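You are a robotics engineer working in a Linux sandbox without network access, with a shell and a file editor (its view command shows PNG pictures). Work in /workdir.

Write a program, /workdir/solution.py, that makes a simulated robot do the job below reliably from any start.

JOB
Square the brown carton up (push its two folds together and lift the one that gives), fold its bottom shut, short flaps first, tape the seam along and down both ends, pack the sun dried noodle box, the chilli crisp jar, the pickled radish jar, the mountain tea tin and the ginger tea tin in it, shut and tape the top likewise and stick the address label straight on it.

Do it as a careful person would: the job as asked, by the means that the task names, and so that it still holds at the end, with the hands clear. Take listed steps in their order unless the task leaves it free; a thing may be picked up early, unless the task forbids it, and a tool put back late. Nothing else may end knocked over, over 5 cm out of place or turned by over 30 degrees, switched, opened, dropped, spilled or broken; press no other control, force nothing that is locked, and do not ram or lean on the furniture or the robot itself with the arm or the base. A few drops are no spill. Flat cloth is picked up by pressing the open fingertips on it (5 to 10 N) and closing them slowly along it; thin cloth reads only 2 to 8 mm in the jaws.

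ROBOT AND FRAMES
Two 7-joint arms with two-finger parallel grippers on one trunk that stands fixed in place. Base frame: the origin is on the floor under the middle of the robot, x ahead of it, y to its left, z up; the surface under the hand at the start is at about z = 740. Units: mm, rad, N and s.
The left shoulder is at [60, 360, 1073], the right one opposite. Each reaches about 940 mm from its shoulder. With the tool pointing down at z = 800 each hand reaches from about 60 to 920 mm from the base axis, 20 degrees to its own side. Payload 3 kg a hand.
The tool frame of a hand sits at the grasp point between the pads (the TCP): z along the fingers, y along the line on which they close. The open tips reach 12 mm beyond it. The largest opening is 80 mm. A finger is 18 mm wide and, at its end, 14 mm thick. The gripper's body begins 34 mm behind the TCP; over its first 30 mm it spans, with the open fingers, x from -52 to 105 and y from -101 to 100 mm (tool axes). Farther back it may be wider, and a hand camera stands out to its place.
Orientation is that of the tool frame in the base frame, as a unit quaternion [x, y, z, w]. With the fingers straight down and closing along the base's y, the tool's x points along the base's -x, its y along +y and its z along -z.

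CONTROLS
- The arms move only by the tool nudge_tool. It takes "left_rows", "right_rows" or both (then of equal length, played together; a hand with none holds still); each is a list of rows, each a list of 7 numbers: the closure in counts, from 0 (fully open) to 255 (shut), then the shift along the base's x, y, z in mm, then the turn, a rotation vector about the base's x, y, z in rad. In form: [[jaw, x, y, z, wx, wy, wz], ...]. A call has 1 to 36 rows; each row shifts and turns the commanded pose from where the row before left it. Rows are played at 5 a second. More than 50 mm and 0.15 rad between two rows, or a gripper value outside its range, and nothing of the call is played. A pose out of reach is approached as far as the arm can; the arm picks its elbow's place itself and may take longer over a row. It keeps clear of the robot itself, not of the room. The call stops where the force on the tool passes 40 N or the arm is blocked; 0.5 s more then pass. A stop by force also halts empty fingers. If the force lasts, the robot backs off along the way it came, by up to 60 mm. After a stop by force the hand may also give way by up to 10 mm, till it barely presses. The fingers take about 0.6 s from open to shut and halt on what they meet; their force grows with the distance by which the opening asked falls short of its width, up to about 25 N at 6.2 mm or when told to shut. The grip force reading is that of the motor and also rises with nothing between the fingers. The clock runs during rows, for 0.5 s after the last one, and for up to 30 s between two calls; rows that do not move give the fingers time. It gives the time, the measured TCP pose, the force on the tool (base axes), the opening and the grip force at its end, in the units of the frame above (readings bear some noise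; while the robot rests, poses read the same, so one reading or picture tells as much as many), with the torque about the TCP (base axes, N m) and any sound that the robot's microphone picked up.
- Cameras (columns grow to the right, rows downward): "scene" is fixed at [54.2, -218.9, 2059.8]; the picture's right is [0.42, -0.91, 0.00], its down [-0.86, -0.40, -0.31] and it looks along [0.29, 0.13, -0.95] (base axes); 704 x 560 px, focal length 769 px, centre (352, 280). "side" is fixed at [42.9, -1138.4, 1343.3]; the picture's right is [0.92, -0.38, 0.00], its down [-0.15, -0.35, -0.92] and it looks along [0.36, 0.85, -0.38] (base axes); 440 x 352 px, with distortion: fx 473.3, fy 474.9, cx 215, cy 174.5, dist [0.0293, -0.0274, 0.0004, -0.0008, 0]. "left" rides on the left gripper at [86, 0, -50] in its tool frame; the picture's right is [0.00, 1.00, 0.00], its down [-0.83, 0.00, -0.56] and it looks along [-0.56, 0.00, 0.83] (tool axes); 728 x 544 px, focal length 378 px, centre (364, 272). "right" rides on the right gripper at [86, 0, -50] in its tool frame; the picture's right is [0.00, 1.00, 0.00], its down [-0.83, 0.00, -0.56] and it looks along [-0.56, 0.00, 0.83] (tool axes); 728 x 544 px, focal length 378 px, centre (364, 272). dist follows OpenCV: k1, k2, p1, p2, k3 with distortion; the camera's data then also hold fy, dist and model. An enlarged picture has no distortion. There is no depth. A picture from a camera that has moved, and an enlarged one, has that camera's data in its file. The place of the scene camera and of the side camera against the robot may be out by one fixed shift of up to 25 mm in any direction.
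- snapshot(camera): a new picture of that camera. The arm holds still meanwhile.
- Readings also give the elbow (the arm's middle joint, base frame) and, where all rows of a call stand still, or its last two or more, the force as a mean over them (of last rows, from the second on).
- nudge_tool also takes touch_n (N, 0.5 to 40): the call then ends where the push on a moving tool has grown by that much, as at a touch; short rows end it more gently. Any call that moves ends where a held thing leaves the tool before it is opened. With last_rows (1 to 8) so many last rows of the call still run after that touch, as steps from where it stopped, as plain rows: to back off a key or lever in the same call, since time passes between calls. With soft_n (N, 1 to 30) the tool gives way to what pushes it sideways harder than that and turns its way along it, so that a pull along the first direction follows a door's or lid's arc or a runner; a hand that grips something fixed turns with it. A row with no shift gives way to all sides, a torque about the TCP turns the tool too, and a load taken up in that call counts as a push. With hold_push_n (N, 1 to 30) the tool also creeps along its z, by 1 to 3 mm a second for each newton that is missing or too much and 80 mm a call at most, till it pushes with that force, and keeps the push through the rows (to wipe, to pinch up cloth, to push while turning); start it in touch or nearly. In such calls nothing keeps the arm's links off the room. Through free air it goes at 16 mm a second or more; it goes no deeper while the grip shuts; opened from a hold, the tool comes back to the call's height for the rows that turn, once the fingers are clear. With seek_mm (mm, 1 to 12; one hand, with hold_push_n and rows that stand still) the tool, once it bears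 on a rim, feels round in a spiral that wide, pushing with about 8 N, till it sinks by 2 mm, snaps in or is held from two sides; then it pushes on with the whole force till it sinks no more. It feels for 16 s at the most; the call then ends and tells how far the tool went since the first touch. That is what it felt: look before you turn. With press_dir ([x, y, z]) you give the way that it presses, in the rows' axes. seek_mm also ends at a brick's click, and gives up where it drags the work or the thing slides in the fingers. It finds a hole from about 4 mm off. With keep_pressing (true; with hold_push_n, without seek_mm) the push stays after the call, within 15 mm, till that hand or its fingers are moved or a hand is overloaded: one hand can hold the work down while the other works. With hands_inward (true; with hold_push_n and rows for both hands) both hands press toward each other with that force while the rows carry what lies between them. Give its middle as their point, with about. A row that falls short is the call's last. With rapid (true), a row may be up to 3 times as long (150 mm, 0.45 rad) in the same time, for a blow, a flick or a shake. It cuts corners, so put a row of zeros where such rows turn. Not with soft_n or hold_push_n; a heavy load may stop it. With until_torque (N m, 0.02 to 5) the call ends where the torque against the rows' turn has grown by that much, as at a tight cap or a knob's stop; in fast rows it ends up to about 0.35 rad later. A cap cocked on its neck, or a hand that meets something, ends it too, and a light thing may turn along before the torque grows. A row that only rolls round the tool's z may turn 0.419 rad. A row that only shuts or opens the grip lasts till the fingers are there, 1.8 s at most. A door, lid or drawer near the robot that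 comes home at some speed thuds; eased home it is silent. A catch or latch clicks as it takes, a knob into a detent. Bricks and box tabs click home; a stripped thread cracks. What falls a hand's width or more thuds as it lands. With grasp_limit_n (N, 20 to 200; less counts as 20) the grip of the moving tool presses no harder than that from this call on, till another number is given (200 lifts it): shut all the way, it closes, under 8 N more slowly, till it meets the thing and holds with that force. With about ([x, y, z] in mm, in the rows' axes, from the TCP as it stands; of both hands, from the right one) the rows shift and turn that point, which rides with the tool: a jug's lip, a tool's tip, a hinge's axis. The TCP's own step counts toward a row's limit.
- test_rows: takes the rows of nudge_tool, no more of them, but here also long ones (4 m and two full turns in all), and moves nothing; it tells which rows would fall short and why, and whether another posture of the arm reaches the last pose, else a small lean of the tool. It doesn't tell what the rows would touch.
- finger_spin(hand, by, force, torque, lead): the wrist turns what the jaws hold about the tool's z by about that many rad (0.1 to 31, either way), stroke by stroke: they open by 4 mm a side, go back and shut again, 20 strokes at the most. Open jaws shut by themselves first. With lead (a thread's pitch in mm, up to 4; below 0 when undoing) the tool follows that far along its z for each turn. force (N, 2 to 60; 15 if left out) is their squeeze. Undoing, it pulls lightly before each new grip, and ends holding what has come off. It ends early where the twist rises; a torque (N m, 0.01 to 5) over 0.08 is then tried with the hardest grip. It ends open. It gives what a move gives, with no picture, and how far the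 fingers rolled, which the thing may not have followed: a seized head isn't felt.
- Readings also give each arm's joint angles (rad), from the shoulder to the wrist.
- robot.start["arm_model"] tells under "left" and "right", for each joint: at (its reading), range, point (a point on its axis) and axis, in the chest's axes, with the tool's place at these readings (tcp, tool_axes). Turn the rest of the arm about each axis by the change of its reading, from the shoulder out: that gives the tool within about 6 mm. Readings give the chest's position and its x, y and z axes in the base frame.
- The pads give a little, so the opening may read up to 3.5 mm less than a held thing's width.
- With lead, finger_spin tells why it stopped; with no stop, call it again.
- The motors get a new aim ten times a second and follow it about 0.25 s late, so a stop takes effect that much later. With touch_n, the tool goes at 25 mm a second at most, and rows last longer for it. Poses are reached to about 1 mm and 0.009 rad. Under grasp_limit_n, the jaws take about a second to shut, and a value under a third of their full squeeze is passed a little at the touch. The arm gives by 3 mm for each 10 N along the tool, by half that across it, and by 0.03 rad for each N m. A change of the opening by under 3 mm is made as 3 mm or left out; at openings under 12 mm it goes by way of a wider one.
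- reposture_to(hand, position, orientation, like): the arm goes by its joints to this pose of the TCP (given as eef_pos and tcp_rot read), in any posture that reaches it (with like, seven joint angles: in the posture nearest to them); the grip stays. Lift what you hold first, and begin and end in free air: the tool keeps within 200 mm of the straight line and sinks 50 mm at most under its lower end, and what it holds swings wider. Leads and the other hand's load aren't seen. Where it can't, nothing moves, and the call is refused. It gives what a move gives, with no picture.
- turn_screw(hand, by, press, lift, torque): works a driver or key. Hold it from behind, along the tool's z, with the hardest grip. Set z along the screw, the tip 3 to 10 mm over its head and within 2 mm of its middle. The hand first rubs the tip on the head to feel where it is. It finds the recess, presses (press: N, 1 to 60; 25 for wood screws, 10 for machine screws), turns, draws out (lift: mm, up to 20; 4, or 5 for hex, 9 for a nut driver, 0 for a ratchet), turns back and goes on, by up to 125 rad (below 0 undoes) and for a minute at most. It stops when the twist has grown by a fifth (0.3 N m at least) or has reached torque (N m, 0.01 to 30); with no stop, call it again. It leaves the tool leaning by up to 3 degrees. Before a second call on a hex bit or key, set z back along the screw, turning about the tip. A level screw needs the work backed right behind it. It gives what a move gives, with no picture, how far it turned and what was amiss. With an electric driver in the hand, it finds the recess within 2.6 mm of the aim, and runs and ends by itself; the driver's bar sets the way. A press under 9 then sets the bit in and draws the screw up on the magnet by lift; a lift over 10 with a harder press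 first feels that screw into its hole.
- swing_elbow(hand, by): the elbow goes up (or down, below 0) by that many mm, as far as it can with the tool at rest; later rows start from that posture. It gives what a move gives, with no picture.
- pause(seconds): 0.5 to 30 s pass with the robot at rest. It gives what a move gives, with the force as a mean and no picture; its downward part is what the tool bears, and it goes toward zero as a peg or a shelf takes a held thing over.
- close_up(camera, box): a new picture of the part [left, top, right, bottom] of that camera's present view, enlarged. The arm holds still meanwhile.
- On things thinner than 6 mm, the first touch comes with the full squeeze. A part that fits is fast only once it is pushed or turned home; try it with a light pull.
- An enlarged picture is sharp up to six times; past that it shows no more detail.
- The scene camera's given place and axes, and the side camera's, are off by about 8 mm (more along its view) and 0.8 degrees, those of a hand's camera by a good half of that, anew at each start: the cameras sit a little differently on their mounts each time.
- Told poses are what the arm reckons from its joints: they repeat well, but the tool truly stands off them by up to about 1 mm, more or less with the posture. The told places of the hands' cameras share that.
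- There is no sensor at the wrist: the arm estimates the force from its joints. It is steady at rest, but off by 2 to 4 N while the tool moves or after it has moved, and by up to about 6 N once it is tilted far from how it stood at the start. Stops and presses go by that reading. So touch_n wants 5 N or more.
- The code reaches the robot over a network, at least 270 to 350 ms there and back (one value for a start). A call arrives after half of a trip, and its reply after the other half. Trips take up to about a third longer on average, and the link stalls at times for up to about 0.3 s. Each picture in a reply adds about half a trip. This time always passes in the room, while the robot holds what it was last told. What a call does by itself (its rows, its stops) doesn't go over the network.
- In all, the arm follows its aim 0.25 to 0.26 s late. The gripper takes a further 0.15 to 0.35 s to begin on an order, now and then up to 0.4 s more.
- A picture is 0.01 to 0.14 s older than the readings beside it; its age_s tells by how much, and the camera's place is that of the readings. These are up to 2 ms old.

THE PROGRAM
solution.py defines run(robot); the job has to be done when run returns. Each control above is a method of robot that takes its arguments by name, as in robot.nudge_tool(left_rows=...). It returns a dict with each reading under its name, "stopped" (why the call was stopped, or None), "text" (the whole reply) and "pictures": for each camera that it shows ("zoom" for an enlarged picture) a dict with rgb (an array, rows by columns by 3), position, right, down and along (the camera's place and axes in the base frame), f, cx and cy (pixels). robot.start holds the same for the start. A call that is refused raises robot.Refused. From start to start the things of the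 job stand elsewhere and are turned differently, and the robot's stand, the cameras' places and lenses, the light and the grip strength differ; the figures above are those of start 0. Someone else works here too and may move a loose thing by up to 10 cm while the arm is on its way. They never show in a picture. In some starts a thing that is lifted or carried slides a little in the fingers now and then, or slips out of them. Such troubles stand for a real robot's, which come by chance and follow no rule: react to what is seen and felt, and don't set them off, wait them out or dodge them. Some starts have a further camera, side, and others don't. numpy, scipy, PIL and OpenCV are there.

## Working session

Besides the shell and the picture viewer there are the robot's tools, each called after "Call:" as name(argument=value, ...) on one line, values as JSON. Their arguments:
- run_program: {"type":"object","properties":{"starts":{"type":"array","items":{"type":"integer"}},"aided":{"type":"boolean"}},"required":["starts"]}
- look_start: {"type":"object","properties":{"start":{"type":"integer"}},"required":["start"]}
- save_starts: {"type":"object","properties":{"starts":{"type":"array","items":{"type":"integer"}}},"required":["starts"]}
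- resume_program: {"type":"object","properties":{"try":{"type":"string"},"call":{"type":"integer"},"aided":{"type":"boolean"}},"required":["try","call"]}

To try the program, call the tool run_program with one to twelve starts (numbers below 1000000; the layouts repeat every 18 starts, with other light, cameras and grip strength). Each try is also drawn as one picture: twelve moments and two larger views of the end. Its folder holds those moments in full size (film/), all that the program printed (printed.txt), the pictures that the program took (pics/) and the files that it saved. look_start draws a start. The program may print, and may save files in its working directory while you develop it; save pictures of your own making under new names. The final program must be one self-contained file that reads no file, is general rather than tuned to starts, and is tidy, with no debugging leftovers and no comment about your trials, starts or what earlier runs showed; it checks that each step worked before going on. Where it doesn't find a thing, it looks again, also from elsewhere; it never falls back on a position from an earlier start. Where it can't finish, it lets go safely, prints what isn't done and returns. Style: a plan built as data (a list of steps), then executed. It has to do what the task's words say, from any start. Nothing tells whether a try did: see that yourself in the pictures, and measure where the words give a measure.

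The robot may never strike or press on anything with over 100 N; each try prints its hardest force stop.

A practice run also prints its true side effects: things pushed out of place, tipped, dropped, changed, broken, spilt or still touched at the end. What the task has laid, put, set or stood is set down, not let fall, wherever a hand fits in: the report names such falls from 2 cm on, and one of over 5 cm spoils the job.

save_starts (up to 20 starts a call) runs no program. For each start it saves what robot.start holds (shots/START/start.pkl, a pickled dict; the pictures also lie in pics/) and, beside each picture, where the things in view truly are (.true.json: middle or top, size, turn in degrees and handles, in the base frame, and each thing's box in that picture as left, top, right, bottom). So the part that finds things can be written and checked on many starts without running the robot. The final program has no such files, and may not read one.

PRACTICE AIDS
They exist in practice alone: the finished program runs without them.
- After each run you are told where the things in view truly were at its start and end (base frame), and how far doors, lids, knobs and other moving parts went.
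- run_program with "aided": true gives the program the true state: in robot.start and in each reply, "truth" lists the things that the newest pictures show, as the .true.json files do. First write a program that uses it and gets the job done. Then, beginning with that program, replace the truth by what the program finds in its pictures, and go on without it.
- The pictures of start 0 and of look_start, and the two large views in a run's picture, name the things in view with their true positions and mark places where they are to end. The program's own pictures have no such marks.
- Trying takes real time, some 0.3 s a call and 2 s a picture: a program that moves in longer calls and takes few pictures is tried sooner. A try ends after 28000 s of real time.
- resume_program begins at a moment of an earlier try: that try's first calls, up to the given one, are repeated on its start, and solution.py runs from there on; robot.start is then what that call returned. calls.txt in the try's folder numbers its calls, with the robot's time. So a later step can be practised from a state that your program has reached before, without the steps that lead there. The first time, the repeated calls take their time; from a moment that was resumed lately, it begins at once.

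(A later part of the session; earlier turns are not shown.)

```bash
cd /workdir && cat src/h_steps.py
```

```text
# ---------------------------------------------------------------- steps: looking over the table and making room

def survey(job):
    """Finds everything, and how the cameras sit on their mounts."""
    rig, eyes = job.rig, job.eyes
    rig.things['unseen'] = [(shift(1300, 0, 700), (680, 3000, 305))]
    views = [view for hand in HANDS for view in job.look(hand, [shift(340, 200 * SIDE[hand], 1170) @ DOWN])]
    flat = find(eyes, views, 'flat')
    for hand in HANDS[::-1]:
        for bearing in (0, 90, -90, 180):
            views += job.look(hand, [look_pose(flat.pose[:3, 3], flat.values[2] + bearing + aside, elevation, 430)
                                     for elevation in (62, 72) for aside in (0, 25, -25)])
    flat = eyes.fit(views, BROWN, lambda: KINDS['flat'].parts, flat.values, (20, 20, 10), (14, 8, 5, 3, 2.5), True)
    table = find_table(eyes, views, flat.pose)
    job.table, job.half_width = table.pose, table.values[3]
    sights = {'flat': flat, 'leaflet': find_leaflet(eyes, views, job.table)}
    for name in ('flat', 'leaflet', 'gun', 'label') + GOODS:
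        sight = sights.get(name) or job.seek(views, name, job.table @ shift(200), (300, job.half_width + 60))
        if sight.support < 0.2:
            raise Trouble('the %s is not to be seen' % name)
        job.note(name, sight.pose)
    jars = sorted((job.at[name] for name in GOODS[1:3]), key=lambda jar: -eyes.chart(views, RED, 50, jar, (30, 30), 3)[1][..., 0].mean())
    for name, jar in zip(GOODS[1:3], jars):
        job.note(name, jar)
    del rig.things['unseen']


WORK_STRIP = 168                    # the carton needs the table up to this far left of its middle
NOODLES = GOODS[0]


def grip_width(name):
    return 2 * KINDS[name].size[1]


def grip(name, yaw=0, offset=0):
    """The tool's pose in the frame of one of the goods. It is held by its top, since the hand does not fit into the carton."""
    return shift(z=42 if name == NOODLES else 58) @ turn(Z, yaw) @ shift(offset) @ DOWN


def yaws(name):
    return sorted(range(-180, 180, max(30, KINDS[name].period)), key=abs)


def grips(name):
    return [(yaw, offset) for offset in ((0, 11, -11) if 'tin' in name else (0,)) for yaw in yaws(name)]


def grip_room(name, poses, boxes):
    """For each pose of one of the goods, the room between the boxes and the hand in its best grip."""
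    hand = np.vstack([fingers(grip_width(name) + 13), HAND_BODY[:9:4]])
    centres = apply(np.reshape(poses, (-1, 1, 4, 4)) @ [grip(name, *way) for way in grips(name) if way[0] >= 0], hand[:, :3])
    return np.min([box_distance(box, centres, hand[:, 3]).min(-1) for box in boxes], axis=0).max(1)


def drawn_out(job):
    """Where the noodle box has to be for the hand to fit between it and the leaflet; None if it is there."""
    leaflet, box = job.at['leaflet'], job.at[NOODLES]
    missing = apply(np.linalg.inv(leaflet), box[:3, 3])[0] + 87
    return shift(*-leaflet[:3, 0] * missing) @ box if missing > 9 else None


def can_stand(job, lying):
    """Whether a hand could take the carton that lies so and stand it up."""
    goal = stand(*lying[:2, 3], yaw_of(lying), UPRIGHT)
    return job.rig.choose(standing_up(lying).variants(goal), WORK + GOODS, 0.12, 0.12)[1] is not None


def standing_up(lying):
    ways = [(hand, camera, swing) for swing in (0, 18) for hand in HANDS for camera in (1, -1)]
    return Task(lambda goal: [stand_up(lying, goal, *way) for way in ways])


def choose_bench(job):
    """Picks the place for squaring up: the flat's own, or a better one near it."""
    flat, noodles = job.at['flat'], drawn_out(job)
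    fixed = job.rig.boxes(WORK + GOODS) + ([] if noodles is None else bodies(NOODLES, noodles))
    places = [job.table @ stand(x, y, yaw, 0) for x in range(80, 200, 15) for y in range(-20, 90, 15) for yaw in (0, -10)]
    best = -0.1, None
    for place in sorted([flat] + places, key=lambda place: distance(place, flat)):
        cost = 0 if place is flat else 0.03 + 0.001 * distance(place, flat)
        floor = max(0, best[0] + cost)
        if floor < 0.2 and gap(fixed, filling(bodies('flat', place))) > 5 and can_stand(job, lying_at(place)):
            score = min(0.2, job.rig.rate(square_up(place), WORK + GOODS, floor)[0])
            best = (score - cost, place) if score > floor else best
    if best[1] is None:
        raise OutOfReach('there is no place to square the carton up')
    job.bench = best[1]


def arrangement(job):
    """A few moves, as (name, goal), that put the goods out of the way and leave room for the hand at each."""
    path = [box for share in np.linspace(0, 1, 4) for box in bodies('flat', blend(job.at['flat'], job.bench, share))]
    needed = np.vstack([sweep(square_up(job.bench)), sweep(take_gun(job.at['gun'], 0)), filling(path)])
    needed, fixed = needed[needed[:, 2] - needed[:, 3] < TABLE + 80], job.rig.boxes(WORK + GOODS)
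    wider = 0.6 * (-170 - job.table[1, 3])
    strip, overhang = (job.table @ shift(250, wider / 2), (250, WORK_STRIP + wider / 2, 120)), (job.at['label'], (50, 31, 999))

    def aside(name, pose):
        return gap([strip], filling(bodies(name, pose))) > 0 and gap(bodies(name, pose), needed) > 7

    def handy(name, pose):
        own = filling(bodies(name, pose))
        return (job.inset(own[:, :3]) > 8 and gap(fixed + [overhang], own) > 12 and grip_room(name, pose, fixed + [strip])[0] > 4 and any(
            all(315 < np.linalg.norm((p[:3, 3] - arm.shoulder)[:2]) < 760 for p in (pose, job.at[name])) for arm in job.rig.arms.values()))

    def spots(name, turns, sides):
        poses = [job.table @ stand(x, side * y, yaw, 0) for side in sides for x in range(33, 300, 10)
                 for y in range(166, 350, 10) for yaw in turns]
        return np.array([pose for pose in poses if aside(name, pose) and handy(name, pose)]).reshape(-1, 4, 4)

    def others(at, names):
        return [box for name in names for box in bodies(name, at[name])]

    def attempt(goal):
        at, moves, tightest = dict(job.at), [], 12
        for name in map(str, rng.permutation(small)):
            blocks = NOODLES not in stay and min(grip_room(NOODLES, goal, bodies(name, at[name]))[0],
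                                                 gap(bodies(NOODLES, goal), filling(bodies(name, at[name])))) < 8
            if name not in stay or blocks or rng.random() < 0.1:
                near = others(at, set(job.goods) - {name})
                room = np.min([box_distance(box, small_spots[:, :3, 3] + 20 * Z, 25) for box in near + bodies(NOODLES, goal)], axis=0)
                k = np.argmax(np.minimum(room, rng.uniform(8, 30)) + rng.uniform(0, 3, len(room)))
                tightest = min(tightest, room[k], *grip_room(name, [at[name], small_spots[k]], near + fixed))
                at[name] = small_spots[k]
                moves.append((name, at[name]))
        at[NOODLES] = goal
        moves += [(NOODLES, goal)] * (NOODLES not in stay)
        for k, name in enumerate(job.goods):
            tightest = min(tightest, *grip_room(name, at[name], others(at, job.goods[k + 1:]) + fixed + [strip]))
        return tightest, moves

    rng, small = np.random.default_rng(0), [name for name in job.goods if name != NOODLES]
    stay = [name for name in job.goods if aside(name, job.at[name])]
    small_spots = spots('ginger tin', [0], [1])
    long_spots = [job.at[NOODLES]] if NOODLES in stay else spots(NOODLES, (0, 90), (1, -1))
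    attempts = [attempt(long_spots[k % len(long_spots)]) for k in range(800)] if len(small_spots) and len(long_spots) else []
    attempts = [(tightest - sum(2 + 0.002 * distance(job.at[name], goal) for name, goal in moves), moves)
                for tightest, moves in attempts if tightest > 3]
    if not attempts:
        raise OutOfReach('there is no room to put the goods aside')
    return max(attempts, key=lambda attempt: attempt[0])[1]


def good_moves(job, name, goals, height, aside=(0, 0)):
    """A plan for `approach`, and its options, that takes one of the goods to one of these poses at that height."""
    def plan(pose, hand, way, goal):
        under = min(0, box_distance((job.at['label'], (50, 31, 999)), pose[:3, 3], 36))
        return transfer(hand, pose @ grip(name, *way), grip_width(name), 1.5 * under * job.at['label'][:2, 0],
                        height + grip(name)[2, 3], goal @ grip(name, 0, way[1]), aside)

    def fits(way):
        return gap(job.rig.things.get('carton', []), sweep(pick('left', job.at[name] @ grip(name, *way), 60))) > 4

    options = [(hand, way, goal) for way in filter(fits, grips(name)) for goal in goals for hand in HANDS]
    return plan, sorted(options, key=lambda o: distance(job.at[name] @ grip(name, *o[1]), o[2] @ grip(name)) + 30 * abs(o[1][1]))


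def move_good(job, name, *destination):
    rig = job.rig
    (hand, way, goal), moves = job.approach(name, *good_moves(job, name, *destination))
    rig.play(moves[:3])
    job.held = Held(hand, name, from_above(set_down(hand, rig.aim[hand], grip_width(name), TABLE + 150)))
    rig.play(moves[3:])
    job.held = None
    return goal


def clear_goods(job):
    for name, goal in arrangement(job):
        if name != NOODLES or drawn_out(job) is None:
            reach = np.hypot(*KINDS[name].size[:2])
            track = np.linspace([*job.at[name][:2, 3], TABLE + 60, reach], [*goal[:2, 3], TABLE + 60, reach], 40)
            height = 32 if gap(job.rig.boxes(WORK + (name,)), track) > 8 else 83
            job.note(name, move_good(job, name, [goal @ turn(Z, yaw) for yaw in yaws(name)], TABLE + height))


def slide_flat(job):
    for _ in range(4):
        flat = job.see('flat')
        if distance(flat, job.bench) < 7:
            job.bench = flat
            return
        pressed = [shift(z=24) @ turn(Z, yaw) @ DOWN for yaw in (0, 90, -90)]
        job.rig.perform([drag(hand, flat @ tool, job.bench @ tool, 70) for tool in pressed for hand in HANDS[::-1]], WORK + (NOODLES,))
        job.note('flat', job.bench)
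    raise Trouble('the flat does not slide')


def draw_out_noodles(job):
    def plan(box, hand, yaw):
        tool = shift(z=52) @ turn(Z, yaw) @ DOWN
        return drag(hand, box @ tool, goal @ tool, 60)

    for _ in range(3):
        goal = drawn_out(job)
        if goal is None:
            return
        job.rig.play(job.approach(NOODLES, plan, [(hand, yaw) for hand in HANDS for yaw in (90, -90)])[1])
        job.note(NOODLES, goal)
        job.see(NOODLES)
    raise Trouble('the noodle box does not slide')


# ---------------------------------------------------------------- steps on the carton

def square(job):
    if 'flat' in job.at:
        slide_flat(job)
        clear_goods(job)
        job.rig.perform([square_up(job.bench)])
        job.forget('flat')
        job.note_carton(lying_at(job.bench), STRAIGHT)
        job.see_carton(STRAIGHT)
    if abs(job.skew) > 20:
        raise Trouble('the walls are not square')


SPREAD, SHORT_DOWN, SHORT_IN, LONG_UP = (75, 75, 68, 68), (-62, -62, 0, 0), (-50, -50, 68, 68), (-50, -50, 19, 19)
LID_DOWN, SHUT = (-87, -87, -45, -45), (-90,) * 4
SHORT_FLAPS = [Task(lambda carton, side=side: [fold_short_flap(carton, hand, side) for hand in HANDS[::side]]) for side in (-1, 1)]
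TAPE = Task(lambda carton: [from_above(hold_lid(carton) + lay_tape(carton, 122, 22))], LID_DOWN, WORK + ('gun',), {'right': GUN_BODY})
GRIPPING = Task(lambda carton: carries(carton, carton))
EASY = {BOTTOM_UP: (415, -150, -30), UPRIGHT: (430, -220, -8)}      # x, y and yaw about which the arms work best
EASY_TAPING, EASY_TIPPING = (410, -150, -30), (470, -145, -5)
LEANS = (0, 8, -8, 16)                              # of the hand that takes the gun


def bending(first, last, long, wait=0):
    hands = [('right', 13), ('left', 0), ('left', 13)] if long else [(None, 0)]
    widest = max(first, last)
    return Task(lambda carton: [bend_flaps(carton, first, last, far, splay, wait) for far, splay in hands],
                (*SPREAD[:2], widest, widest) if long else (widest, widest, 0, 0))


def long_flaps(far=0, near=0, crease=0):
    return Task(lambda carton: [fold_long_flaps(carton, hand, pitch, far, near, crease) for pitch in (0, 15) for hand in HANDS])


def taping(job):
    return [Task(lambda carton: [take_gun(job.at['gun'], lean) for lean in LEANS], LID_DOWN, ('table', 'gun')), TAPE]


def do(job, task):
    job.stage([task], EASY[round(job.carton[2, 3])])
    job.do(task)


def confirm(job, flaps):
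    """Looks whether the flaps lean about as they should. Those that are to be folded in may lie lower."""
    job.see_carton(flaps)
    if any(seen > wanted + 25 or wanted > -30 and seen < wanted - 25 for seen, wanted in zip(job.flaps, flaps)):
        raise Trouble('the flaps lean at %d, %d, %d and %d degrees' % job.flaps)


def stand_carton(job, height, tasks):
    standing = standing_up(job.carton)
    if not is_standing(job.carton):
        goal = job.station(tasks + [standing], stand(*EASY[height], height), taping(job) + [GRIPPING])
        job.bring(job.rig.prepare(standing.variants(goal))[1], goal)


def stand_bottom_up(job):
    stand_carton(job, BOTTOM_UP, [long_flaps()] + SHORT_FLAPS)


def fold_short_bottom_flaps(job):
    for task in SHORT_FLAPS:
        do(job, task)
    confirm(job, SHORT_DOWN)


def fold_long(job, crease):
    do(job, long_flaps(*np.maximum(job.flaps[2:], -35), crease))
    confirm(job, LID_DOWN)


def settle_gun(rig):
    """Bobs the hand till the gun's handle darkens the camera, and then grips it hard."""
    here = rig.aim['right']
    for _ in range(4):
        if rig.robot.snapshot(camera='right')['pictures']['right']['rgb'][:200, 300:520].mean() < 12:
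            return rig.nudge(go('right', here, squeeze=FIRM, wait=1, width=HANDLE))
        rig.nudge(go('right', *[shift(z=-49) @ here, here] * 4, step=50))
    raise Trouble('the gun does not settle in the hand')


def tape(job):
    rig = job.rig
    job.stage(taping(job), EASY_TAPING, 0.12)
    (lean,), moves = job.approach('gun', take_gun, [(lean,) for lean in LEANS], ('table',))
    rig.play(moves)
    rig.loads, job.held = TAPE.loads, Held('right', 'gun', put_gun(job.at['gun'], lean))
    settle_gun(rig)
    job.do(TAPE)
    job.put_back()
    confirm(job, SHUT)


def tip(job):
    def fits(place):
        return (job.inset(apply(place, [(-108, 90, 0), (-108, -90, 0)])) > 0
                and gap(job.rig.boxes(WORK), cloud((place @ shift(-20), (150, 104, 110)))) > 8 and can_stand(job, lying_at(place)))

    def options(carton):
        places = filter(fits, (carton, carton @ shift(40)))
        return [(lying_at(place), leans) for place in places for leans in ((0, 0), (-20, 3))]

    def variants(carton):
        return [tip_over(carton, *option) for option in options(carton)]

    job.shut = True
    if is_standing(job.carton):
        job.stage([Task(variants, job.flaps)], EASY_TIPPING, 0.08)
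        index, moves = job.rig.prepare(variants(job.carton))
        job.bring(moves, options(job.carton)[index][0])


SLOTS = dict(zip(GOODS, [(0, 0, -30), (32, -49, -42), (-32, -49, -42), (32, 49, -42), (-32, 49, -42)]))


def slot(carton, name):
    """The destination of one of the goods in the carton. The jaws close along the seam."""
    goals = [carton @ shift(*SLOTS[name]) @ turn(Z, yaw) for yaw in (0, 180)]
    return goals, TABLE + 135, 5 * np.sign(SLOTS[name][1]) * carton[:2, 1]


def stand_upright(job):
    def packing(name):
        def variants(carton):
            plan, options = good_moves(job, name, *slot(carton, name))
            return [plan(job.at[name], *option) for option in options]
        return Task(variants, SPREAD, WORK + GOODS)

    stand_carton(job, UPRIGHT, [bending(0, 140, False), bending(0, 130, True), long_flaps(19, 19)._replace(touching=WORK + GOODS)]
                 + [packing(name) for name in job.goods])


def spread_flaps(job):
    do(job, bending(0, 140, False))
    do(job, bending(0, 130, True))
    confirm(job, SPREAD)


def packed(job, name):
    """Whether the last look at the carton showed this one of the goods in its place."""
    kind = KINDS[name]
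    chart = job.eyes.chart(job.views, kind.mark or kind.colour, 2 * kind.size[2] + 6, job.carton @ shift(*SLOTS[name][:2], -50), (15, 12), 3)[1]
    print('   packed', name, round(chart[..., 0].mean(), 2))
    return chart[..., 0].mean() > 0.3


def pack(job, name):
    if not packed(job, name):
        move_good(job, name, *slot(job.carton, name))
        job.see_carton(job.flaps)
        if not packed(job, name):
            raise Trouble('it is not to be seen in the carton')
    job.forget(name)


def fold_short_top_flaps(job):
    if max(job.flaps[:2]) > -25:
        do(job, bending(75, -103, False, 20))
        confirm(job, SHORT_IN)


def raise_long_top_flaps(job):
    if max(job.flaps[2:]) > 40:
        do(job, bending(68, 0, True, 20))
        confirm(job, LONG_UP)


def laying(hand, camera):
    """The label is to lie along the seam, in the middle of one half of the lid."""
    return Task(lambda carton: [lay_label(carton @ stand(35 * half, 0, -90 * SIDE[hand], LID), hand, camera) for half in (-1, 1)],
                SHUT, WORK, {hand: LABEL_BODY})


def peel(job):
    rig = job.rig
    ways = [(hand, camera) for hand in HANDS for camera in (1, -1)]
    ways = [way for way in ways if rig.rate(peel_label(job.at['label'], *way), WORK + ('label',))[0] > 0]
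    job.stage([Task(lambda carton: [moves for way in ways for moves in laying(*way).variants(carton)], SHUT)], EASY[UPRIGHT], 0.08)
    way, moves = job.approach('label', peel_label, [max(ways, key=lambda way: job.ease([laying(*way)], job.carton, 0, 0.3))])
    rig.play(moves)
    job.pinch = way


def see_label(job):
    """Its pose on the lid."""
    job.see_carton(SHUT)
    sheet, lid = block((-50, -31, 102), (50, 31, 102.5)), job.carton @ stand(0, 0, 90, -50)
    guess = job.eyes.spot(job.views, solid(WHITE), 102, [sheet], [sheet * 1.25], lid, (60, 60), range(-20, 21, 5))
    sight = job.eyes.fit(job.views, WHITE, lambda: [sheet], guess[:3], (20, 20, 10))
    print('   label', guess, sight, (np.linalg.inv(lid) @ sight.pose)[:2, 3], wrap(sight.values[2] - yaw_of(lid)))
    if sight.support < 0.4:
        raise Trouble('the label is not to be seen on the lid')
    return sight.pose @ shift(z=102)


def stick(job):
    task = laying(*job.pinch)
    job.rig.loads = task.loads
    job.do(task)
    job.rig.loads, job.pinch = {}, None


def press(job):
    label = see_label(job)
    job.rig.perform([press_label(label, hand, yaw) for hand in HANDS for yaw in (0, 180)])
    skew = abs(wrap(yaw_of(see_label(job)) - yaw_of(job.carton), 90))
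    if skew > 6:
        print('the label is %.0f degrees askew' % skew)


def stand_clear(job):
    for hand in HANDS:
        job.rig.park(hand)


PLAN = [
    ('look over the table', survey),
    ('choose a place for squaring up', choose_bench),
    ('put the goods aside', clear_goods),
    ('slide the flat into place', slide_flat),
    ('draw the noodle box away from the leaflet', draw_out_noodles),
    ('put the noodle box aside', clear_goods),
    ('square the carton up', square),
    ('stand it bottom up', stand_bottom_up),
    ('fold the short bottom flaps', fold_short_bottom_flaps),
    ('fold the long bottom flaps', fold_long, 10),
    ('tape the bottom', tape),
    ('tip the carton over', tip),
    ('stand it upright', stand_upright),
    ('spread the top flaps', spread_flaps),
    *[('pack the ' + name, pack, name) for name in GOODS],
    ('fold the short top flaps', fold_short_top_flaps),
    ('raise the long top flaps', raise_long_top_flaps),
    ('fold the long top flaps', fold_long, 60),
    ('tape the top', tape),
    ('peel the label off', peel),
    ('stick it on the lid', stick),
    ('press it down', press),
    ('take the hands away', stand_clear),
]
```

```bash
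cd /workdir && cat src/i_run.py src/z_dev.py; cat dev/dry.py; cat dev/upto.py
```

```text
def attempt(job, text, step, *arguments):
    """Tries a step up to four times, taking the hands off the work after each failure."""
    job.barred = []
    for failures in range(4):
        try:
            if failures:
                job.review()
            step(job, *arguments)
            return True
        except (Trouble, job.rig.robot.Refused) as trouble:
            print('could not %s: %s' % (text, trouble))
        try:
            job.withdraw()
        except (Trouble, job.rig.robot.Refused) as trouble:
            print('could not take the hands away: %s' % trouble)
    return False


def run(robot):
    job = Job(robot)
    for done, entry in enumerate(PLAN):
        if not attempt(job, *entry):
            print('not done: ' + '; '.join(text for text, *_ in PLAN[done:]))
            return


# ================================================================ development only
import pickle, time, sys
np.set_printoptions(precision=1, suppress=True, linewidth=200)
import builtins
LOGF = []
def print(*a, **k):
    if not LOGF: return builtins.print(*a, **k)
    builtins.print(*a, file=LOGF[0], flush=True); t = ' '.join(map(str, a))
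    if t.startswith(('could not', '== end', '!')): builtins.print(JOB[0].rig.robot.n if JOB else '', t[:130])
class Spy:
    """counts the calls and prints one line for each"""
    def __init__(s, robot, n=0, loud=True):
        s.r = robot; s.n = n; s.Refused = robot.Refused; s.start = dict(robot.start); s.loud = loud; s.T = {}; s.at = 0
        if 'left_eef_pos' not in s.start: s.start.update(s.pause(seconds=0.5))
        if 'arm_model' not in s.start: s.start.update(ARM0)
    def __getattr__(s, name):
        def call(**kw):
            try: r = getattr(s.r, name)(**kw)
            except s.Refused as e:
                print('REFUSED', name, str(e)[:200]); raise
            s.n += 1
            if 'truth' in r and r.get('pictures'): s.T = {**(s.T if name == 'snapshot' and s.n - s.at < 9 else {}), **{t['name']: t for t in r['truth']}}; s.at = s.n
            hands = [h for h in HANDS if h + '_rows' in kw or kw.get('hand') == h] if name != 'test_rows' else []
            extra = [l for l in r['text'].split('\n') if l and not l.startswith(('t:', 'left_', 'right_', 'chest', 'stops so far', 'hardest press', 'left joints', 'right joints', 'left joint', 'right joint'))] if hands else []
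            extra = [e for e in extra if 'allow a turn' not in e and 'as much as was asked' not in e]
            if hands and (s.loud or extra):
                print('%3d' % s.n, ' | '.join('%s %s F%s w%.0f' % (h[0], np.round(r[h + '_eef_pos']).astype(int), np.round(r[h + '_force']).astype(int), r[h + '_grip_width']) for h in hands),
                      *([np.array(r[hands[0] + '_joint angles'])] if name == 'reposture_to' else []), *[e[:150] for e in extra])
            return r
        return call
def snap(rig, names=('wall', 'bottom'), cam='side', box=None, around=None, size=200):
    spy = rig.robot
    if around is not None:
        c = CAMS[cam]; d = vec(*around) - c['position']; z = d @ c['along']
        u, v, r = c['cx'] + c['f'] * (d @ c['right']) / z, c['cy'] + c['f'] * (d @ c['down']) / z, c['f'] * size / z
        H, W = c['shape']; box = [int(max(0, u - r)), int(max(0, v - r * .8)), int(min(W, u + r)), int(min(H, v + r * .8))]
    spy.close_up(camera=cam, box=box) if box else spy.snapshot(camera=cam)
    out = []
    for n, t in sorted(spy.T.items()):
        if any(k in n for k in names) and 'leaflet' not in n:
            n = n.replace('brown carton ', '').replace(' flap', '').replace('bottom', 'b').replace(' top', ' t')
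            out.append('%s %.0f' % (n, t['now']) if 'now' in t else '%s %s y%s t%s' % (n, t.get('centre', t.get('top')), t.get('yaw'), t.get('tilt')))
    print('%3d SNAP' % spy.n, '; '.join(out))
    return spy.T
_choose = Rig.choose
_prepare = Rig.prepare
def choose(self, variants, touching=WORK, floor=-np.inf, enough=0.35):
    self.last = r = _choose(self, variants, touching, floor, enough); return r
def prepare(self, variants, touching=WORK):
    try: return _prepare(self, variants, touching)
    finally:
        if touching and self.last[0] < 0.15: print('    score %.2f #%s' % self.last[:2])
Rig.choose, Rig.prepare = choose, prepare
_travel = Rig.travel
def travel(self, hand, pose, goal):
    sc = self.route(hand, goal, self.outline(OTHER[hand]))[0]
    if sc < 0.2: print('    route %s %.2f' % (hand, sc))
    _travel(self, hand, pose, goal)
Rig.travel = travel
TRUE = {'noodle box': 'sun dried noodle box', 'chilli jar': 'chilli crisp jar', 'radish jar': 'pickled radish jar', 'mountain tin': 'mountain tea tin', 'ginger tin': 'ginger tea tin', 'label': 'address label'}
def true_pose(T, name):
    if name == 'gun' and 'red tape gun' in T and T['red tape gun'].get('handles'): t = T['red tape gun']; return stand(*t['handles'][0][:2], t['yaw']) @ shift(130.2, 27.3)
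    if name == 'flat' and 'brown carton' in T: t = T['brown carton']; return stand(*t['centre'][:2], t['yaw'] + 90) @ shift(0, -70)
    if TRUE.get(name) in T: t = T[TRUE[name]]; return stand(*t['centre'][:2], t['yaw'] + 90 * (name == 'label'))
_track = Job.track
def track(self, views, name, least=0):
    old = self.at[name]; seen = _track(self, views, name, least); out = []
    P = true_pose(self.rig.robot.T, name)
    if seen and distance(old, self.at[name]) > 8: out.append('%s moved %.0f' % (name, distance(old, self.at[name])))
    if not seen and not least: out.append('%s unseen' % name)
    if P is not None:
        d = np.linalg.inv(P) @ self.at[name]; a = wrap(yaw_of(d), KINDS[name].period) * (KINDS[name].period > 10)
        if np.hypot(*d[:2, 3]) > (12 if least else 3) or abs(a) > (15 if least else 3): out.append('%s%s off %.0f %.0f %.0f' % (name, '' if seen else ' (unseen)', *d[:2, 3], a))
    if out: print('%3d track:' % self.rig.robot.n, '; '.join(out))
    return seen
Job.track = track
_find_carton = find_carton
def find_carton(eyes, views, shape, guess, doubt):
    s = _find_carton(eyes, views, shape, guess, doubt); spy = JOB[0].rig.robot; T = spy.T; true = ''
    if 'brown carton' in T and 'brown carton back wall' in T:
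        f, k = vec(*T['brown carton']['centre']), vec(*T['brown carton back wall']['centre'])
        true = 'true %s %.1f %s' % ((f + k) / 2, wrap(T['brown carton']['yaw'] - 90, 180), {n[13:-5]: round(t['now']) for n, t in sorted(T.items()) if 'now' in t and 'brown' in n})
    print('%3d carton' % spy.n, guess[:3], '->', s.values, 's%.2f' % s.support, true)
    if KEEP: pickle.dump((eyes.mount, [v.raw for v in views], guess, tuple(s), T), open('see%03d.pkl' % spy.n, 'wb'))
    return s
_view = View.__init__
def view(self, hand, picture):
    _view(self, hand, picture); self.raw = hand, {**picture, 'rgb': cv2.imencode('.png', picture['rgb'])[1]}
View.__init__ = view
JOB, KEEP = [], True
def state(job):
    return pickle.dumps(({k: v for k, v in vars(job).items() if k not in ('rig', 'eyes', 'views', 'held')}, job.eyes.mount, job.rig.things, job.rig.jaws, job.rig.loads, job.rig.robot.n))
def begin(robot):
    global CAMS, FIRST
    LOGF.append(open('log.txt', 'w'))
    if not STATES:
        job, FIRST = Job(Spy(robot, 0, True)), 0
        CAMS = {c: {**p, 'position': np.array(p['position']), 'shape': p['rgb'].shape[:2]} for c, p in robot.start['pictures'].items() if c in ('side', 'scene')}
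    else:
        spy = Spy(robot, 0, True); blob, FIRST, CAMS = STATES[min(STATES, key=lambda t: abs(t - spy.start['t']))]
        own, mount, things, jaws, loads, n = pickle.loads(blob); spy.n += n; job = Job(spy)
        vars(job).update({k: v for k, v in own.items() if k in vars(job)}); job.eyes.mount, job.rig.things, job.rig.jaws, job.rig.loads = mount, things, jaws, loads
    JOB.append(job); return job
def steps(job, first=None, last=99):
    for k, (text, step, *args) in list(enumerate(PLAN))[FIRST if first is None else first:last + 1]:
        open('state%02d.pkl' % k, 'wb').write(state(job)); t0 = time.process_time()
        print('== %d %s (call %d)' % (k, text, job.rig.robot.n))
        if not attempt(job, text, step, *args): return False
        if k > 9 and step is not pack or k == 18: shot(job)
        if time.process_time() - t0 > 60: print('   cpu %.0f' % (time.process_time() - t0))
    open('state%02d.pkl' % (k + 1), 'wb').write(state(job)); print('== end (call %d)' % job.rig.robot.n)
    return True
_withdraw = Job.withdraw
def shot(job, names=('zzz',)):
    snap(job.rig, names, 'side' if 'side' in CAMS else 'scene', around=(480, -30, 790) if job.carton is None else job.carton[:3, 3], size=330)
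def withdraw(job):
    print('   at', {h[0]: (job.rig.pose(h)[:3, 3].round().tolist(), job.rig.width(h)) for h in HANDS}); shot(job); _withdraw(job)
Job.withdraw = withdraw
def watch(job, names=('wall',), cam='side', around=None, size=220, only=None):
    """a picture after each move"""
    rig = job.rig; rig.robot.loud = True; plain = rig.nudge; count = [0]
    def nudge(move):
        try: return plain(move)
        finally:
            low = min(rig.aim[h][2, 3] for h in move.ways) < 1000
            if low and (only is None or count[0] in only): snap(rig, names, cam, around=around, size=size)
            count[0] += low
    rig.nudge = nudge
"""dry run of the plan with perfect execution"""
exec(open('/workdir/dev/layouts.py').read())
from multiprocessing import Pool
NAMES={'chilli':'chilli jar','radish':'radish jar','mountain':'mountain tin','ginger':'ginger tin','noodle':'noodle box','gun':'gun','label':'label','leaflet':'leaflet','flat':'flat'}
def world(n):
    job=Job(Fake(n)); P=true_poses(n); P['gun']=P['gun']@shift(5.2)
    job.table,job.half_width=pickle.load(open(f'/tmp/table{n}.pkl','rb'))
    if abs(wrap(yaw_of(P['label'])-yaw_of(job.table)))>90: P['label']=P['label']@turn(Z,180)
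    for k,v in P.items(): job.note(NAMES[k],v)
    return job
LOG=[]
def _prepare(self, variants, touching=WORK, f=Rig.prepare):
    sc,i,_=self.choose(variants,touching,-9); LOG.append('%.2f'%sc)
    if sc<0.04 and i is not None:
        global rig; rig=self; why(variants[i],touching); sys.stdout.flush()
    return f(self,variants,touching)
Rig.prepare=_prepare; Rig.play=lambda s,m:None
Job.snap=lambda s,h:None; Job.track=lambda s,v,n,l=0:True; Job.see=lambda s,n:s.at[n]
Job.look_round=lambda s,*a:[]
def _fit(s,views,e,flaps):
    LOG.append('@%d,%d,%d'%(*e[:2,3],round(yaw_of(e)))); return Sight(np.r_[e[:2,3],yaw_of(e),flaps if is_standing(e) else [0]],1)
Job.fit_carton=_fit
Fake.snapshot=lambda s,camera:{'pictures':{camera:{'rgb':np.zeros((544,728,3))}}}
Rig.park=lambda s,h:None
def packed(job,name,seen=set()):
    was=(id(job),name) in seen; seen.add((id(job),name)); KEEPJ.append(job); return was
KEEPJ=[]
def see_label(job): return job.carton@stand(35,0,-90,LID)
def _draw(job):
    g=drawn_out(job)
    if g is not None:
        LOG.append('%.2f'%job.rig.choose([drag(h,job.at[NOODLES]@t,g@t,60) for h in HANDS for t in [shift(z=52)@turn(Z,y)@DOWN for y in (90,-90)]],WORK+(NOODLES,))[0]); job.note(NOODLES,g)
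def picture(n,job):
    im=base(n,False)
    for k,p in job.at.items():
        if 'jar' in k: cv2.circle(im,tuple(px(p[:3,3]).tolist()),10,(0,160,200),1)
        if 'tin' in k: rect(im,p,23.5,23.5,(0,140,0))
        if 'noodle' in k: rect(im,p,58,22,(255,0,0))
        if 'flat' in k: rect(im,p,118,169,(30,90,160))
    return im
def dry(n,last=99):
    job=world(n); out=[]; im=None; was=['']
    for k,(text,step,*args) in enumerate(PLAN[1:last],1):
        LOG.clear(); t0=time.time()
        try: (_draw if step is draw_out_noodles else step)(job,*args)
        except Trouble as e: out.append('%s FAIL %s %s'%(step.__name__,LOG,e)); break
        if step is choose_bench: LOG.append(str((np.linalg.inv(job.table)@job.bench)[:2,3].round().tolist()))
        if k==5: im=picture(n,job)
        L=[l for l in LOG if (l[0]=='@' and l!=was[0] and not was.__setitem__(0,l)) or l[0]=='[' or (l[0] not in '@[' and float(l)<0.16)]
        if L or time.time()-t0>30: out.append('%d%s %s%s'%(k,step.__name__[:7],' '.join(L),' (%.0fs)'%(time.time()-t0) if time.time()-t0>30 else ''))
    return '%d: '%n+'|'.join(out), picture(n,job) if im is None else im
if __name__=='__main__':
    last=int(sys.argv[1]); ns=[int(a) for a in sys.argv[2:]] or range(18)
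    with Pool(2) as p: R=p.starmap(dry,[(n,last) for n in ns],1)
    print('\n'.join(r[0] for r in R)); sheet([r[1] for r in R],'/workdir/pics/lay.png')
"""upto(n, k): the dry job of layout n before step k, cached"""
exec(open('/workdir/dev/st.py').read())
import os
def upto(n, k, fresh=False):
    global rig
    job = world(n); first = 1
    for j in range(k, 1, -1):
        f = f'/tmp/dry_{n}_{j}.pkl'
        if os.path.exists(f) and not fresh:
            own, job.rig.things = pickle.load(open(f, 'rb')); vars(job).update(own); first = j; break
    for j in range(first, k):
        text, step, *args = PLAN[j]; (_draw if step is draw_out_noodles else step)(job, *args)
        pickle.dump(({a: v for a, v in vars(job).items() if a not in ('rig', 'eyes', 'views', 'held')}, job.rig.things), open(f'/tmp/dry_{n}_{j+1}.pkl', 'wb'))
    rig = job.rig; return job
def table(job, tasks, poses, names):
    print('pose', names)
    for p in poses:
        if job.inset(apply(p, [(-72, 0, 0), (0, 104, 0), (0, -104, 0)])) > 8:
            print('%4d %4d %4d ' % (*p[:2, 3], round(yaw_of(p))), ' '.join('%5.2f' % job.ease([t], p, -0.5, 0.3) for t in tasks), flush=True)
```

```bash
cd /workdir && (OMP_NUM_THREADS=1 timeout 570 python3 dev/dry.py 7 0 1 2 3 4 5 6 7 8 9 10 11 12 13 14 17 2>&1 | cut -c1-300); cat /tmp/t1.py; cat dev/layouts.py | head -60
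```

```text
0: 1choose_ [140.0, 40.0]|6square 0.12 @401,-130,0
1: 1choose_ [155.0, 25.0]|6square 0.13 @514,-196,0
2: choose_bench FAIL [] there is no place to square the carton up
3: 1choose_ [155.0, 40.0]|6square 0.13 @465,-128,0
4: 1choose_ [185.0, 40.0]|6square 0.13 @444,-128,0
5: 1choose_ [170.0, 55.0]|clear_goods FAIL [] there is no room to put the goods aside
6: 1choose_ [170.0, 25.0]|6square @431,-143,0
7: 1choose_ [140.0, 10.0]|clear_goods FAIL [] there is no room to put the goods aside
8: 1choose_ [155.0, 40.0]|6square @465,-129,0
9: 1choose_ [170.0, 10.0]|6square @480,-161,0
10: 1choose_ [185.0, 25.0]|6square 0.15 @445,-144,0
11: 1choose_ [170.0, 25.0]|6square @432,-92,0
12: 1choose_ [139.0, 3.0]|6square @450,-116,-3
13: 1choose_ [185.0, 40.0]|6square @444,-127,0
14: 1choose_ [140.0, 10.0]|6square @451,-159,0
17: 1choose_ [155.0, 85.0]|6square @515,-186,0
exec(open('/workdir/dev/upto.py').read())
for n in map(int,A[1:]):
    job=world(n); rig=job.rig; print('layout',n,job.table[:2,3],yaw_of(job.table),{k:(job.on_table(v[:3,3])[:2].round().tolist()) for k,v in job.at.items() if k in('gun','label','leaflet','flat',NOODLES)})
    noodles=drawn_out(job); fixed = job.rig.boxes(WORK + GOODS) + ([] if noodles is None else bodies(NOODLES, noodles))
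    for yaw in ((10,0,-10,-20) if n<15 else (0,-15,-30,-45)):
        print('yaw',yaw,'   y:',list(range(-40,200,30)))
        for x in range(70,230,30):
            row=[]
            for y in range(-40,200,30):
                p=job.table@stand(x,y,yaw,0)
                if gap(fixed, filling(bodies('flat', p)))<5: row.append('  gap '); continue
                row.append('%5.2f%s'%(rig.rate(square_up(p),WORK+GOODS,-0.3)[0],' ' if can_stand(job,lying_at(p)) else '*'))
            print('  x %3d'%x,''.join(row))
exec(open('/workdir/dev/off.py').read())
def canvas(table, half):
    im=np.full((330,400,3),255,np.uint8)
    return im
def px(p): # base frame -> picture, x up, y left; 0.42 px/mm
    p=np.asarray(p); return np.int32(np.round(np.stack([200-(p[...,1]+150)*0.4, 325-(p[...,0]-130)*0.4],-1)))
def rect(im,pose,hx,hy,c,t=1):
    cv2.polylines(im,[px(apply(pose,[(-hx,-hy,0),(hx,-hy,0),(hx,hy,0),(-hx,hy,0)]))],True,c,t)
def base(n,goods=True):
    P=true_poses(n); table,half=pickle.load(open(f'/tmp/table{n}.pkl','rb')); im=canvas(table,half)
    rect(im,table@shift(350),350,half,(150,150,150))
    rect(im,P['leaflet']@shift(48),48,210,(0,0,0))
    rect(im,P['label']@shift(33),60,60,(60,60,60)); rect(im,P['label'],50,31,(200,0,200))
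    g=P['gun']; cv2.circle(im,tuple(px(g[:3,3]).tolist()),20,(0,0,255),1); rect(im,g@shift(-125,-27),65,13,(0,0,255)); rect(im,g@shift(80,-45),40,28,(0,0,255))
    if goods:
        rect(im,P['flat'],118,169,(30,90,160))
        for k in('chilli','radish'): cv2.circle(im,tuple(px(P[k][:3,3]).tolist()),10,(0,160,200),1)
        for k in('mountain','ginger'): rect(im,P[k],23.5,23.5,(0,140,0))
        rect(im,P['noodle'],58,22,(255,0,0))
    cv2.putText(im,str(n),(3,15),0,.5,(0,0,0)); cv2.drawMarker(im,tuple(px([410,-160,0]).tolist()),(0,0,0),0,6)
    return im
def sheet(ims,out,cols=5):
    ims=list(ims)
    while len(ims)%cols: ims.append(np.zeros_like(ims[0]))
    cv2.imwrite(out,np.vstack([np.hstack(ims[i:i+cols]) for i in range(0,len(ims),cols)]))
if __name__=='__main__' and len(sys.argv)>1 and sys.argv[1]=='draw': sheet([base(n) for n in range(18)],'/workdir/pics/lay.png')
```

```bash
cd /workdir && python3 dev/layouts.py draw && cat dev/off.py dev/st.py | head -80
```

```text
"""offline use of the program's parts"""
import glob, pickle, sys
exec(''.join(open(f).read() for f in sorted(glob.glob('/workdir/src/*.py'))))
class Fake:
    Refused = RuntimeError
    def __init__(s, n): s.start = pickle.load(open(f'/workdir/shots/{n}/start.pkl', 'rb'))
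rig = Rig(Fake(11))
def hand_gap(Tl, Tr, load=None, wl=80):
    f = np.array(beads((0,wl/2+7,4),(0,wl/2+13,-26),10,3) + beads((0,-wl/2-7,4),(0,-wl/2-13,-26),10,3))
    a = np.vstack([HAND_BODY, f]); b = HAND_BODY if load is None else np.vstack([HAND_BODY, load])
    return (np.linalg.norm(apply(Tl, a[:, :3])[:, None] - apply(Tr, b[:, :3])[None], axis=-1) - a[:, 3, None] - b[:, 3]).min()
Rig.choose, Rig.prepare, Job.track, find_carton = _choose, _prepare, _track, _find_carton
def why(moves, touching=WORK):
    ways = filled(strokes(moves), 70, 0.3); best = {}
    for hand, stroke in ways.items():
        arm = rig.arms[hand]; paths, sc = rig.postures(hand, stroke); best[hand] = paths; q = paths[0]
        err = np.linalg.norm(arm.forward(q)[0] - np.array(stroke)[:, :3, 3], axis=1)
        free = np.minimum(q - arm.limits[:, 0], arm.limits[:, 1] - q); k = np.unravel_index(free.argmin(), free.shape)
        c, r = rig.outline(hand, q)
        rooms = {n: (round(min(box_distance(b, c, r)[:, :LINK_BEADS].min() for b in B)), round(gap(B, sweep([m._replace(ways={hand: m.ways[hand]}) for m in moves if hand in m.ways], rig.loads)))) for n, B in rig.things.items()}
        print(hand, np.round(sc, 2).tolist(), 'err %.0f at %d/%d' % (err.max(), err.argmax(), len(q)), stroke[err.argmax()][:3, 3], 'limit j%d %.2f at %d' % (k[1] + 1, free.min(), k[0]), 'j4min %.2f j6 %.2f' % (q[:, 3].min(), np.abs(q[:, 5]).min()), {n: v for n, v in rooms.items() if v[0] < 60 or (v[1] < 40 and n not in touching)})
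    if len(best) == 2:
        room = arm_room(rig.outline('left', best['left'][0]), rig.outline('right', best['right'][0])); print('arms', np.round(room, 2).tolist())
def scene11():
    rig.things['leaflet'] = (stand(774,-150,0, 873) @ shift(-48) @ turn(Y, 20), vec(5, 210, 141)); rig.things['feeder'] = (stand(660, 147, 4, 777), vec(60, 60, 38))
import json
def truth(s):
    T={}
    for f in glob.glob(f'/workdir/shots/{s}/pics/*.true.json'):
        for t in json.load(open(f))['things']: T[t['name']]=t
    return T
def data(n):
    """collected views of layout n"""
    D = pickle.load(open(glob.glob(f'/workdir/runs/08[56]_start{18 + n}/data.pkl')[0], 'rb'))
    for v in D['log']: v['pic']['rgb'] = cv2.imdecode(np.frombuffer(v.pop('png'), np.uint8), 1)
    return D
_truth0 = truth
def truth(n):
    return {**_truth0(n), **{k: v for k, v in pickle.load(open(glob.glob(f'/workdir/runs/08[56]_start{18 + n}/data.pkl')[0], 'rb'))['truth'].items() if 'size' in v}}
def views(D, *tags):
    return [View(v['cam'], v['pic']) for v in D['log'] if v['tag'] in tags]
def true_poses(n):
    T=truth(n); P={k.split()[0]: stand(*T[k]['centre'][:2],T[k]['yaw']) for k in T if 'jar' in k or ' tin' in k or 'noodle' in k or 'address' in k}
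    t=T['brown carton']; P['flat']=stand(*t['centre'][:2],t['yaw']+90)@shift(0,-70)
    t=T['red tape gun']; P['gun']=stand(*t['handles'][0][:2], t['yaw']) @ shift(125, 27.3)
    t=T['carton leaflet']; P['leaflet']=stand(*t['centre'][:2],t['yaw']+90)@shift(-96.5)
    P['noodle']=P.pop('sun'); P['radish']=P.pop('pickled'); P['label']=P.pop('address')@turn(Z,90)
    return P
def draw(eyes, view, rgb, parts, colour=(0,255,0)):
    P=[view.project(p, eyes.mount[view.hand]) for p in parts]; w,nn=outline_points(P)
    for u,v in w@np.vstack(P): cv2.circle(rgb,(int(round(u)),int(round(v))),0,colour,-1)
import sys; A=sys.argv[:]; sys.argv=['x']; __name__='x'
exec(open('/workdir/dev/dry.py').read())
def load(run,start,k):
    global rig
    job=Job(Fake(start%18)); own,mount,things,jaws,loads,n=pickle.load(open(f'/workdir/runs/{run}_start{start}/state{k:02d}.pkl','rb'))
    vars(job).update(own); job.eyes.mount,job.rig.things,job.rig.jaws,job.rig.loads=mount,things,jaws,loads; rig=job.rig
    return job
```

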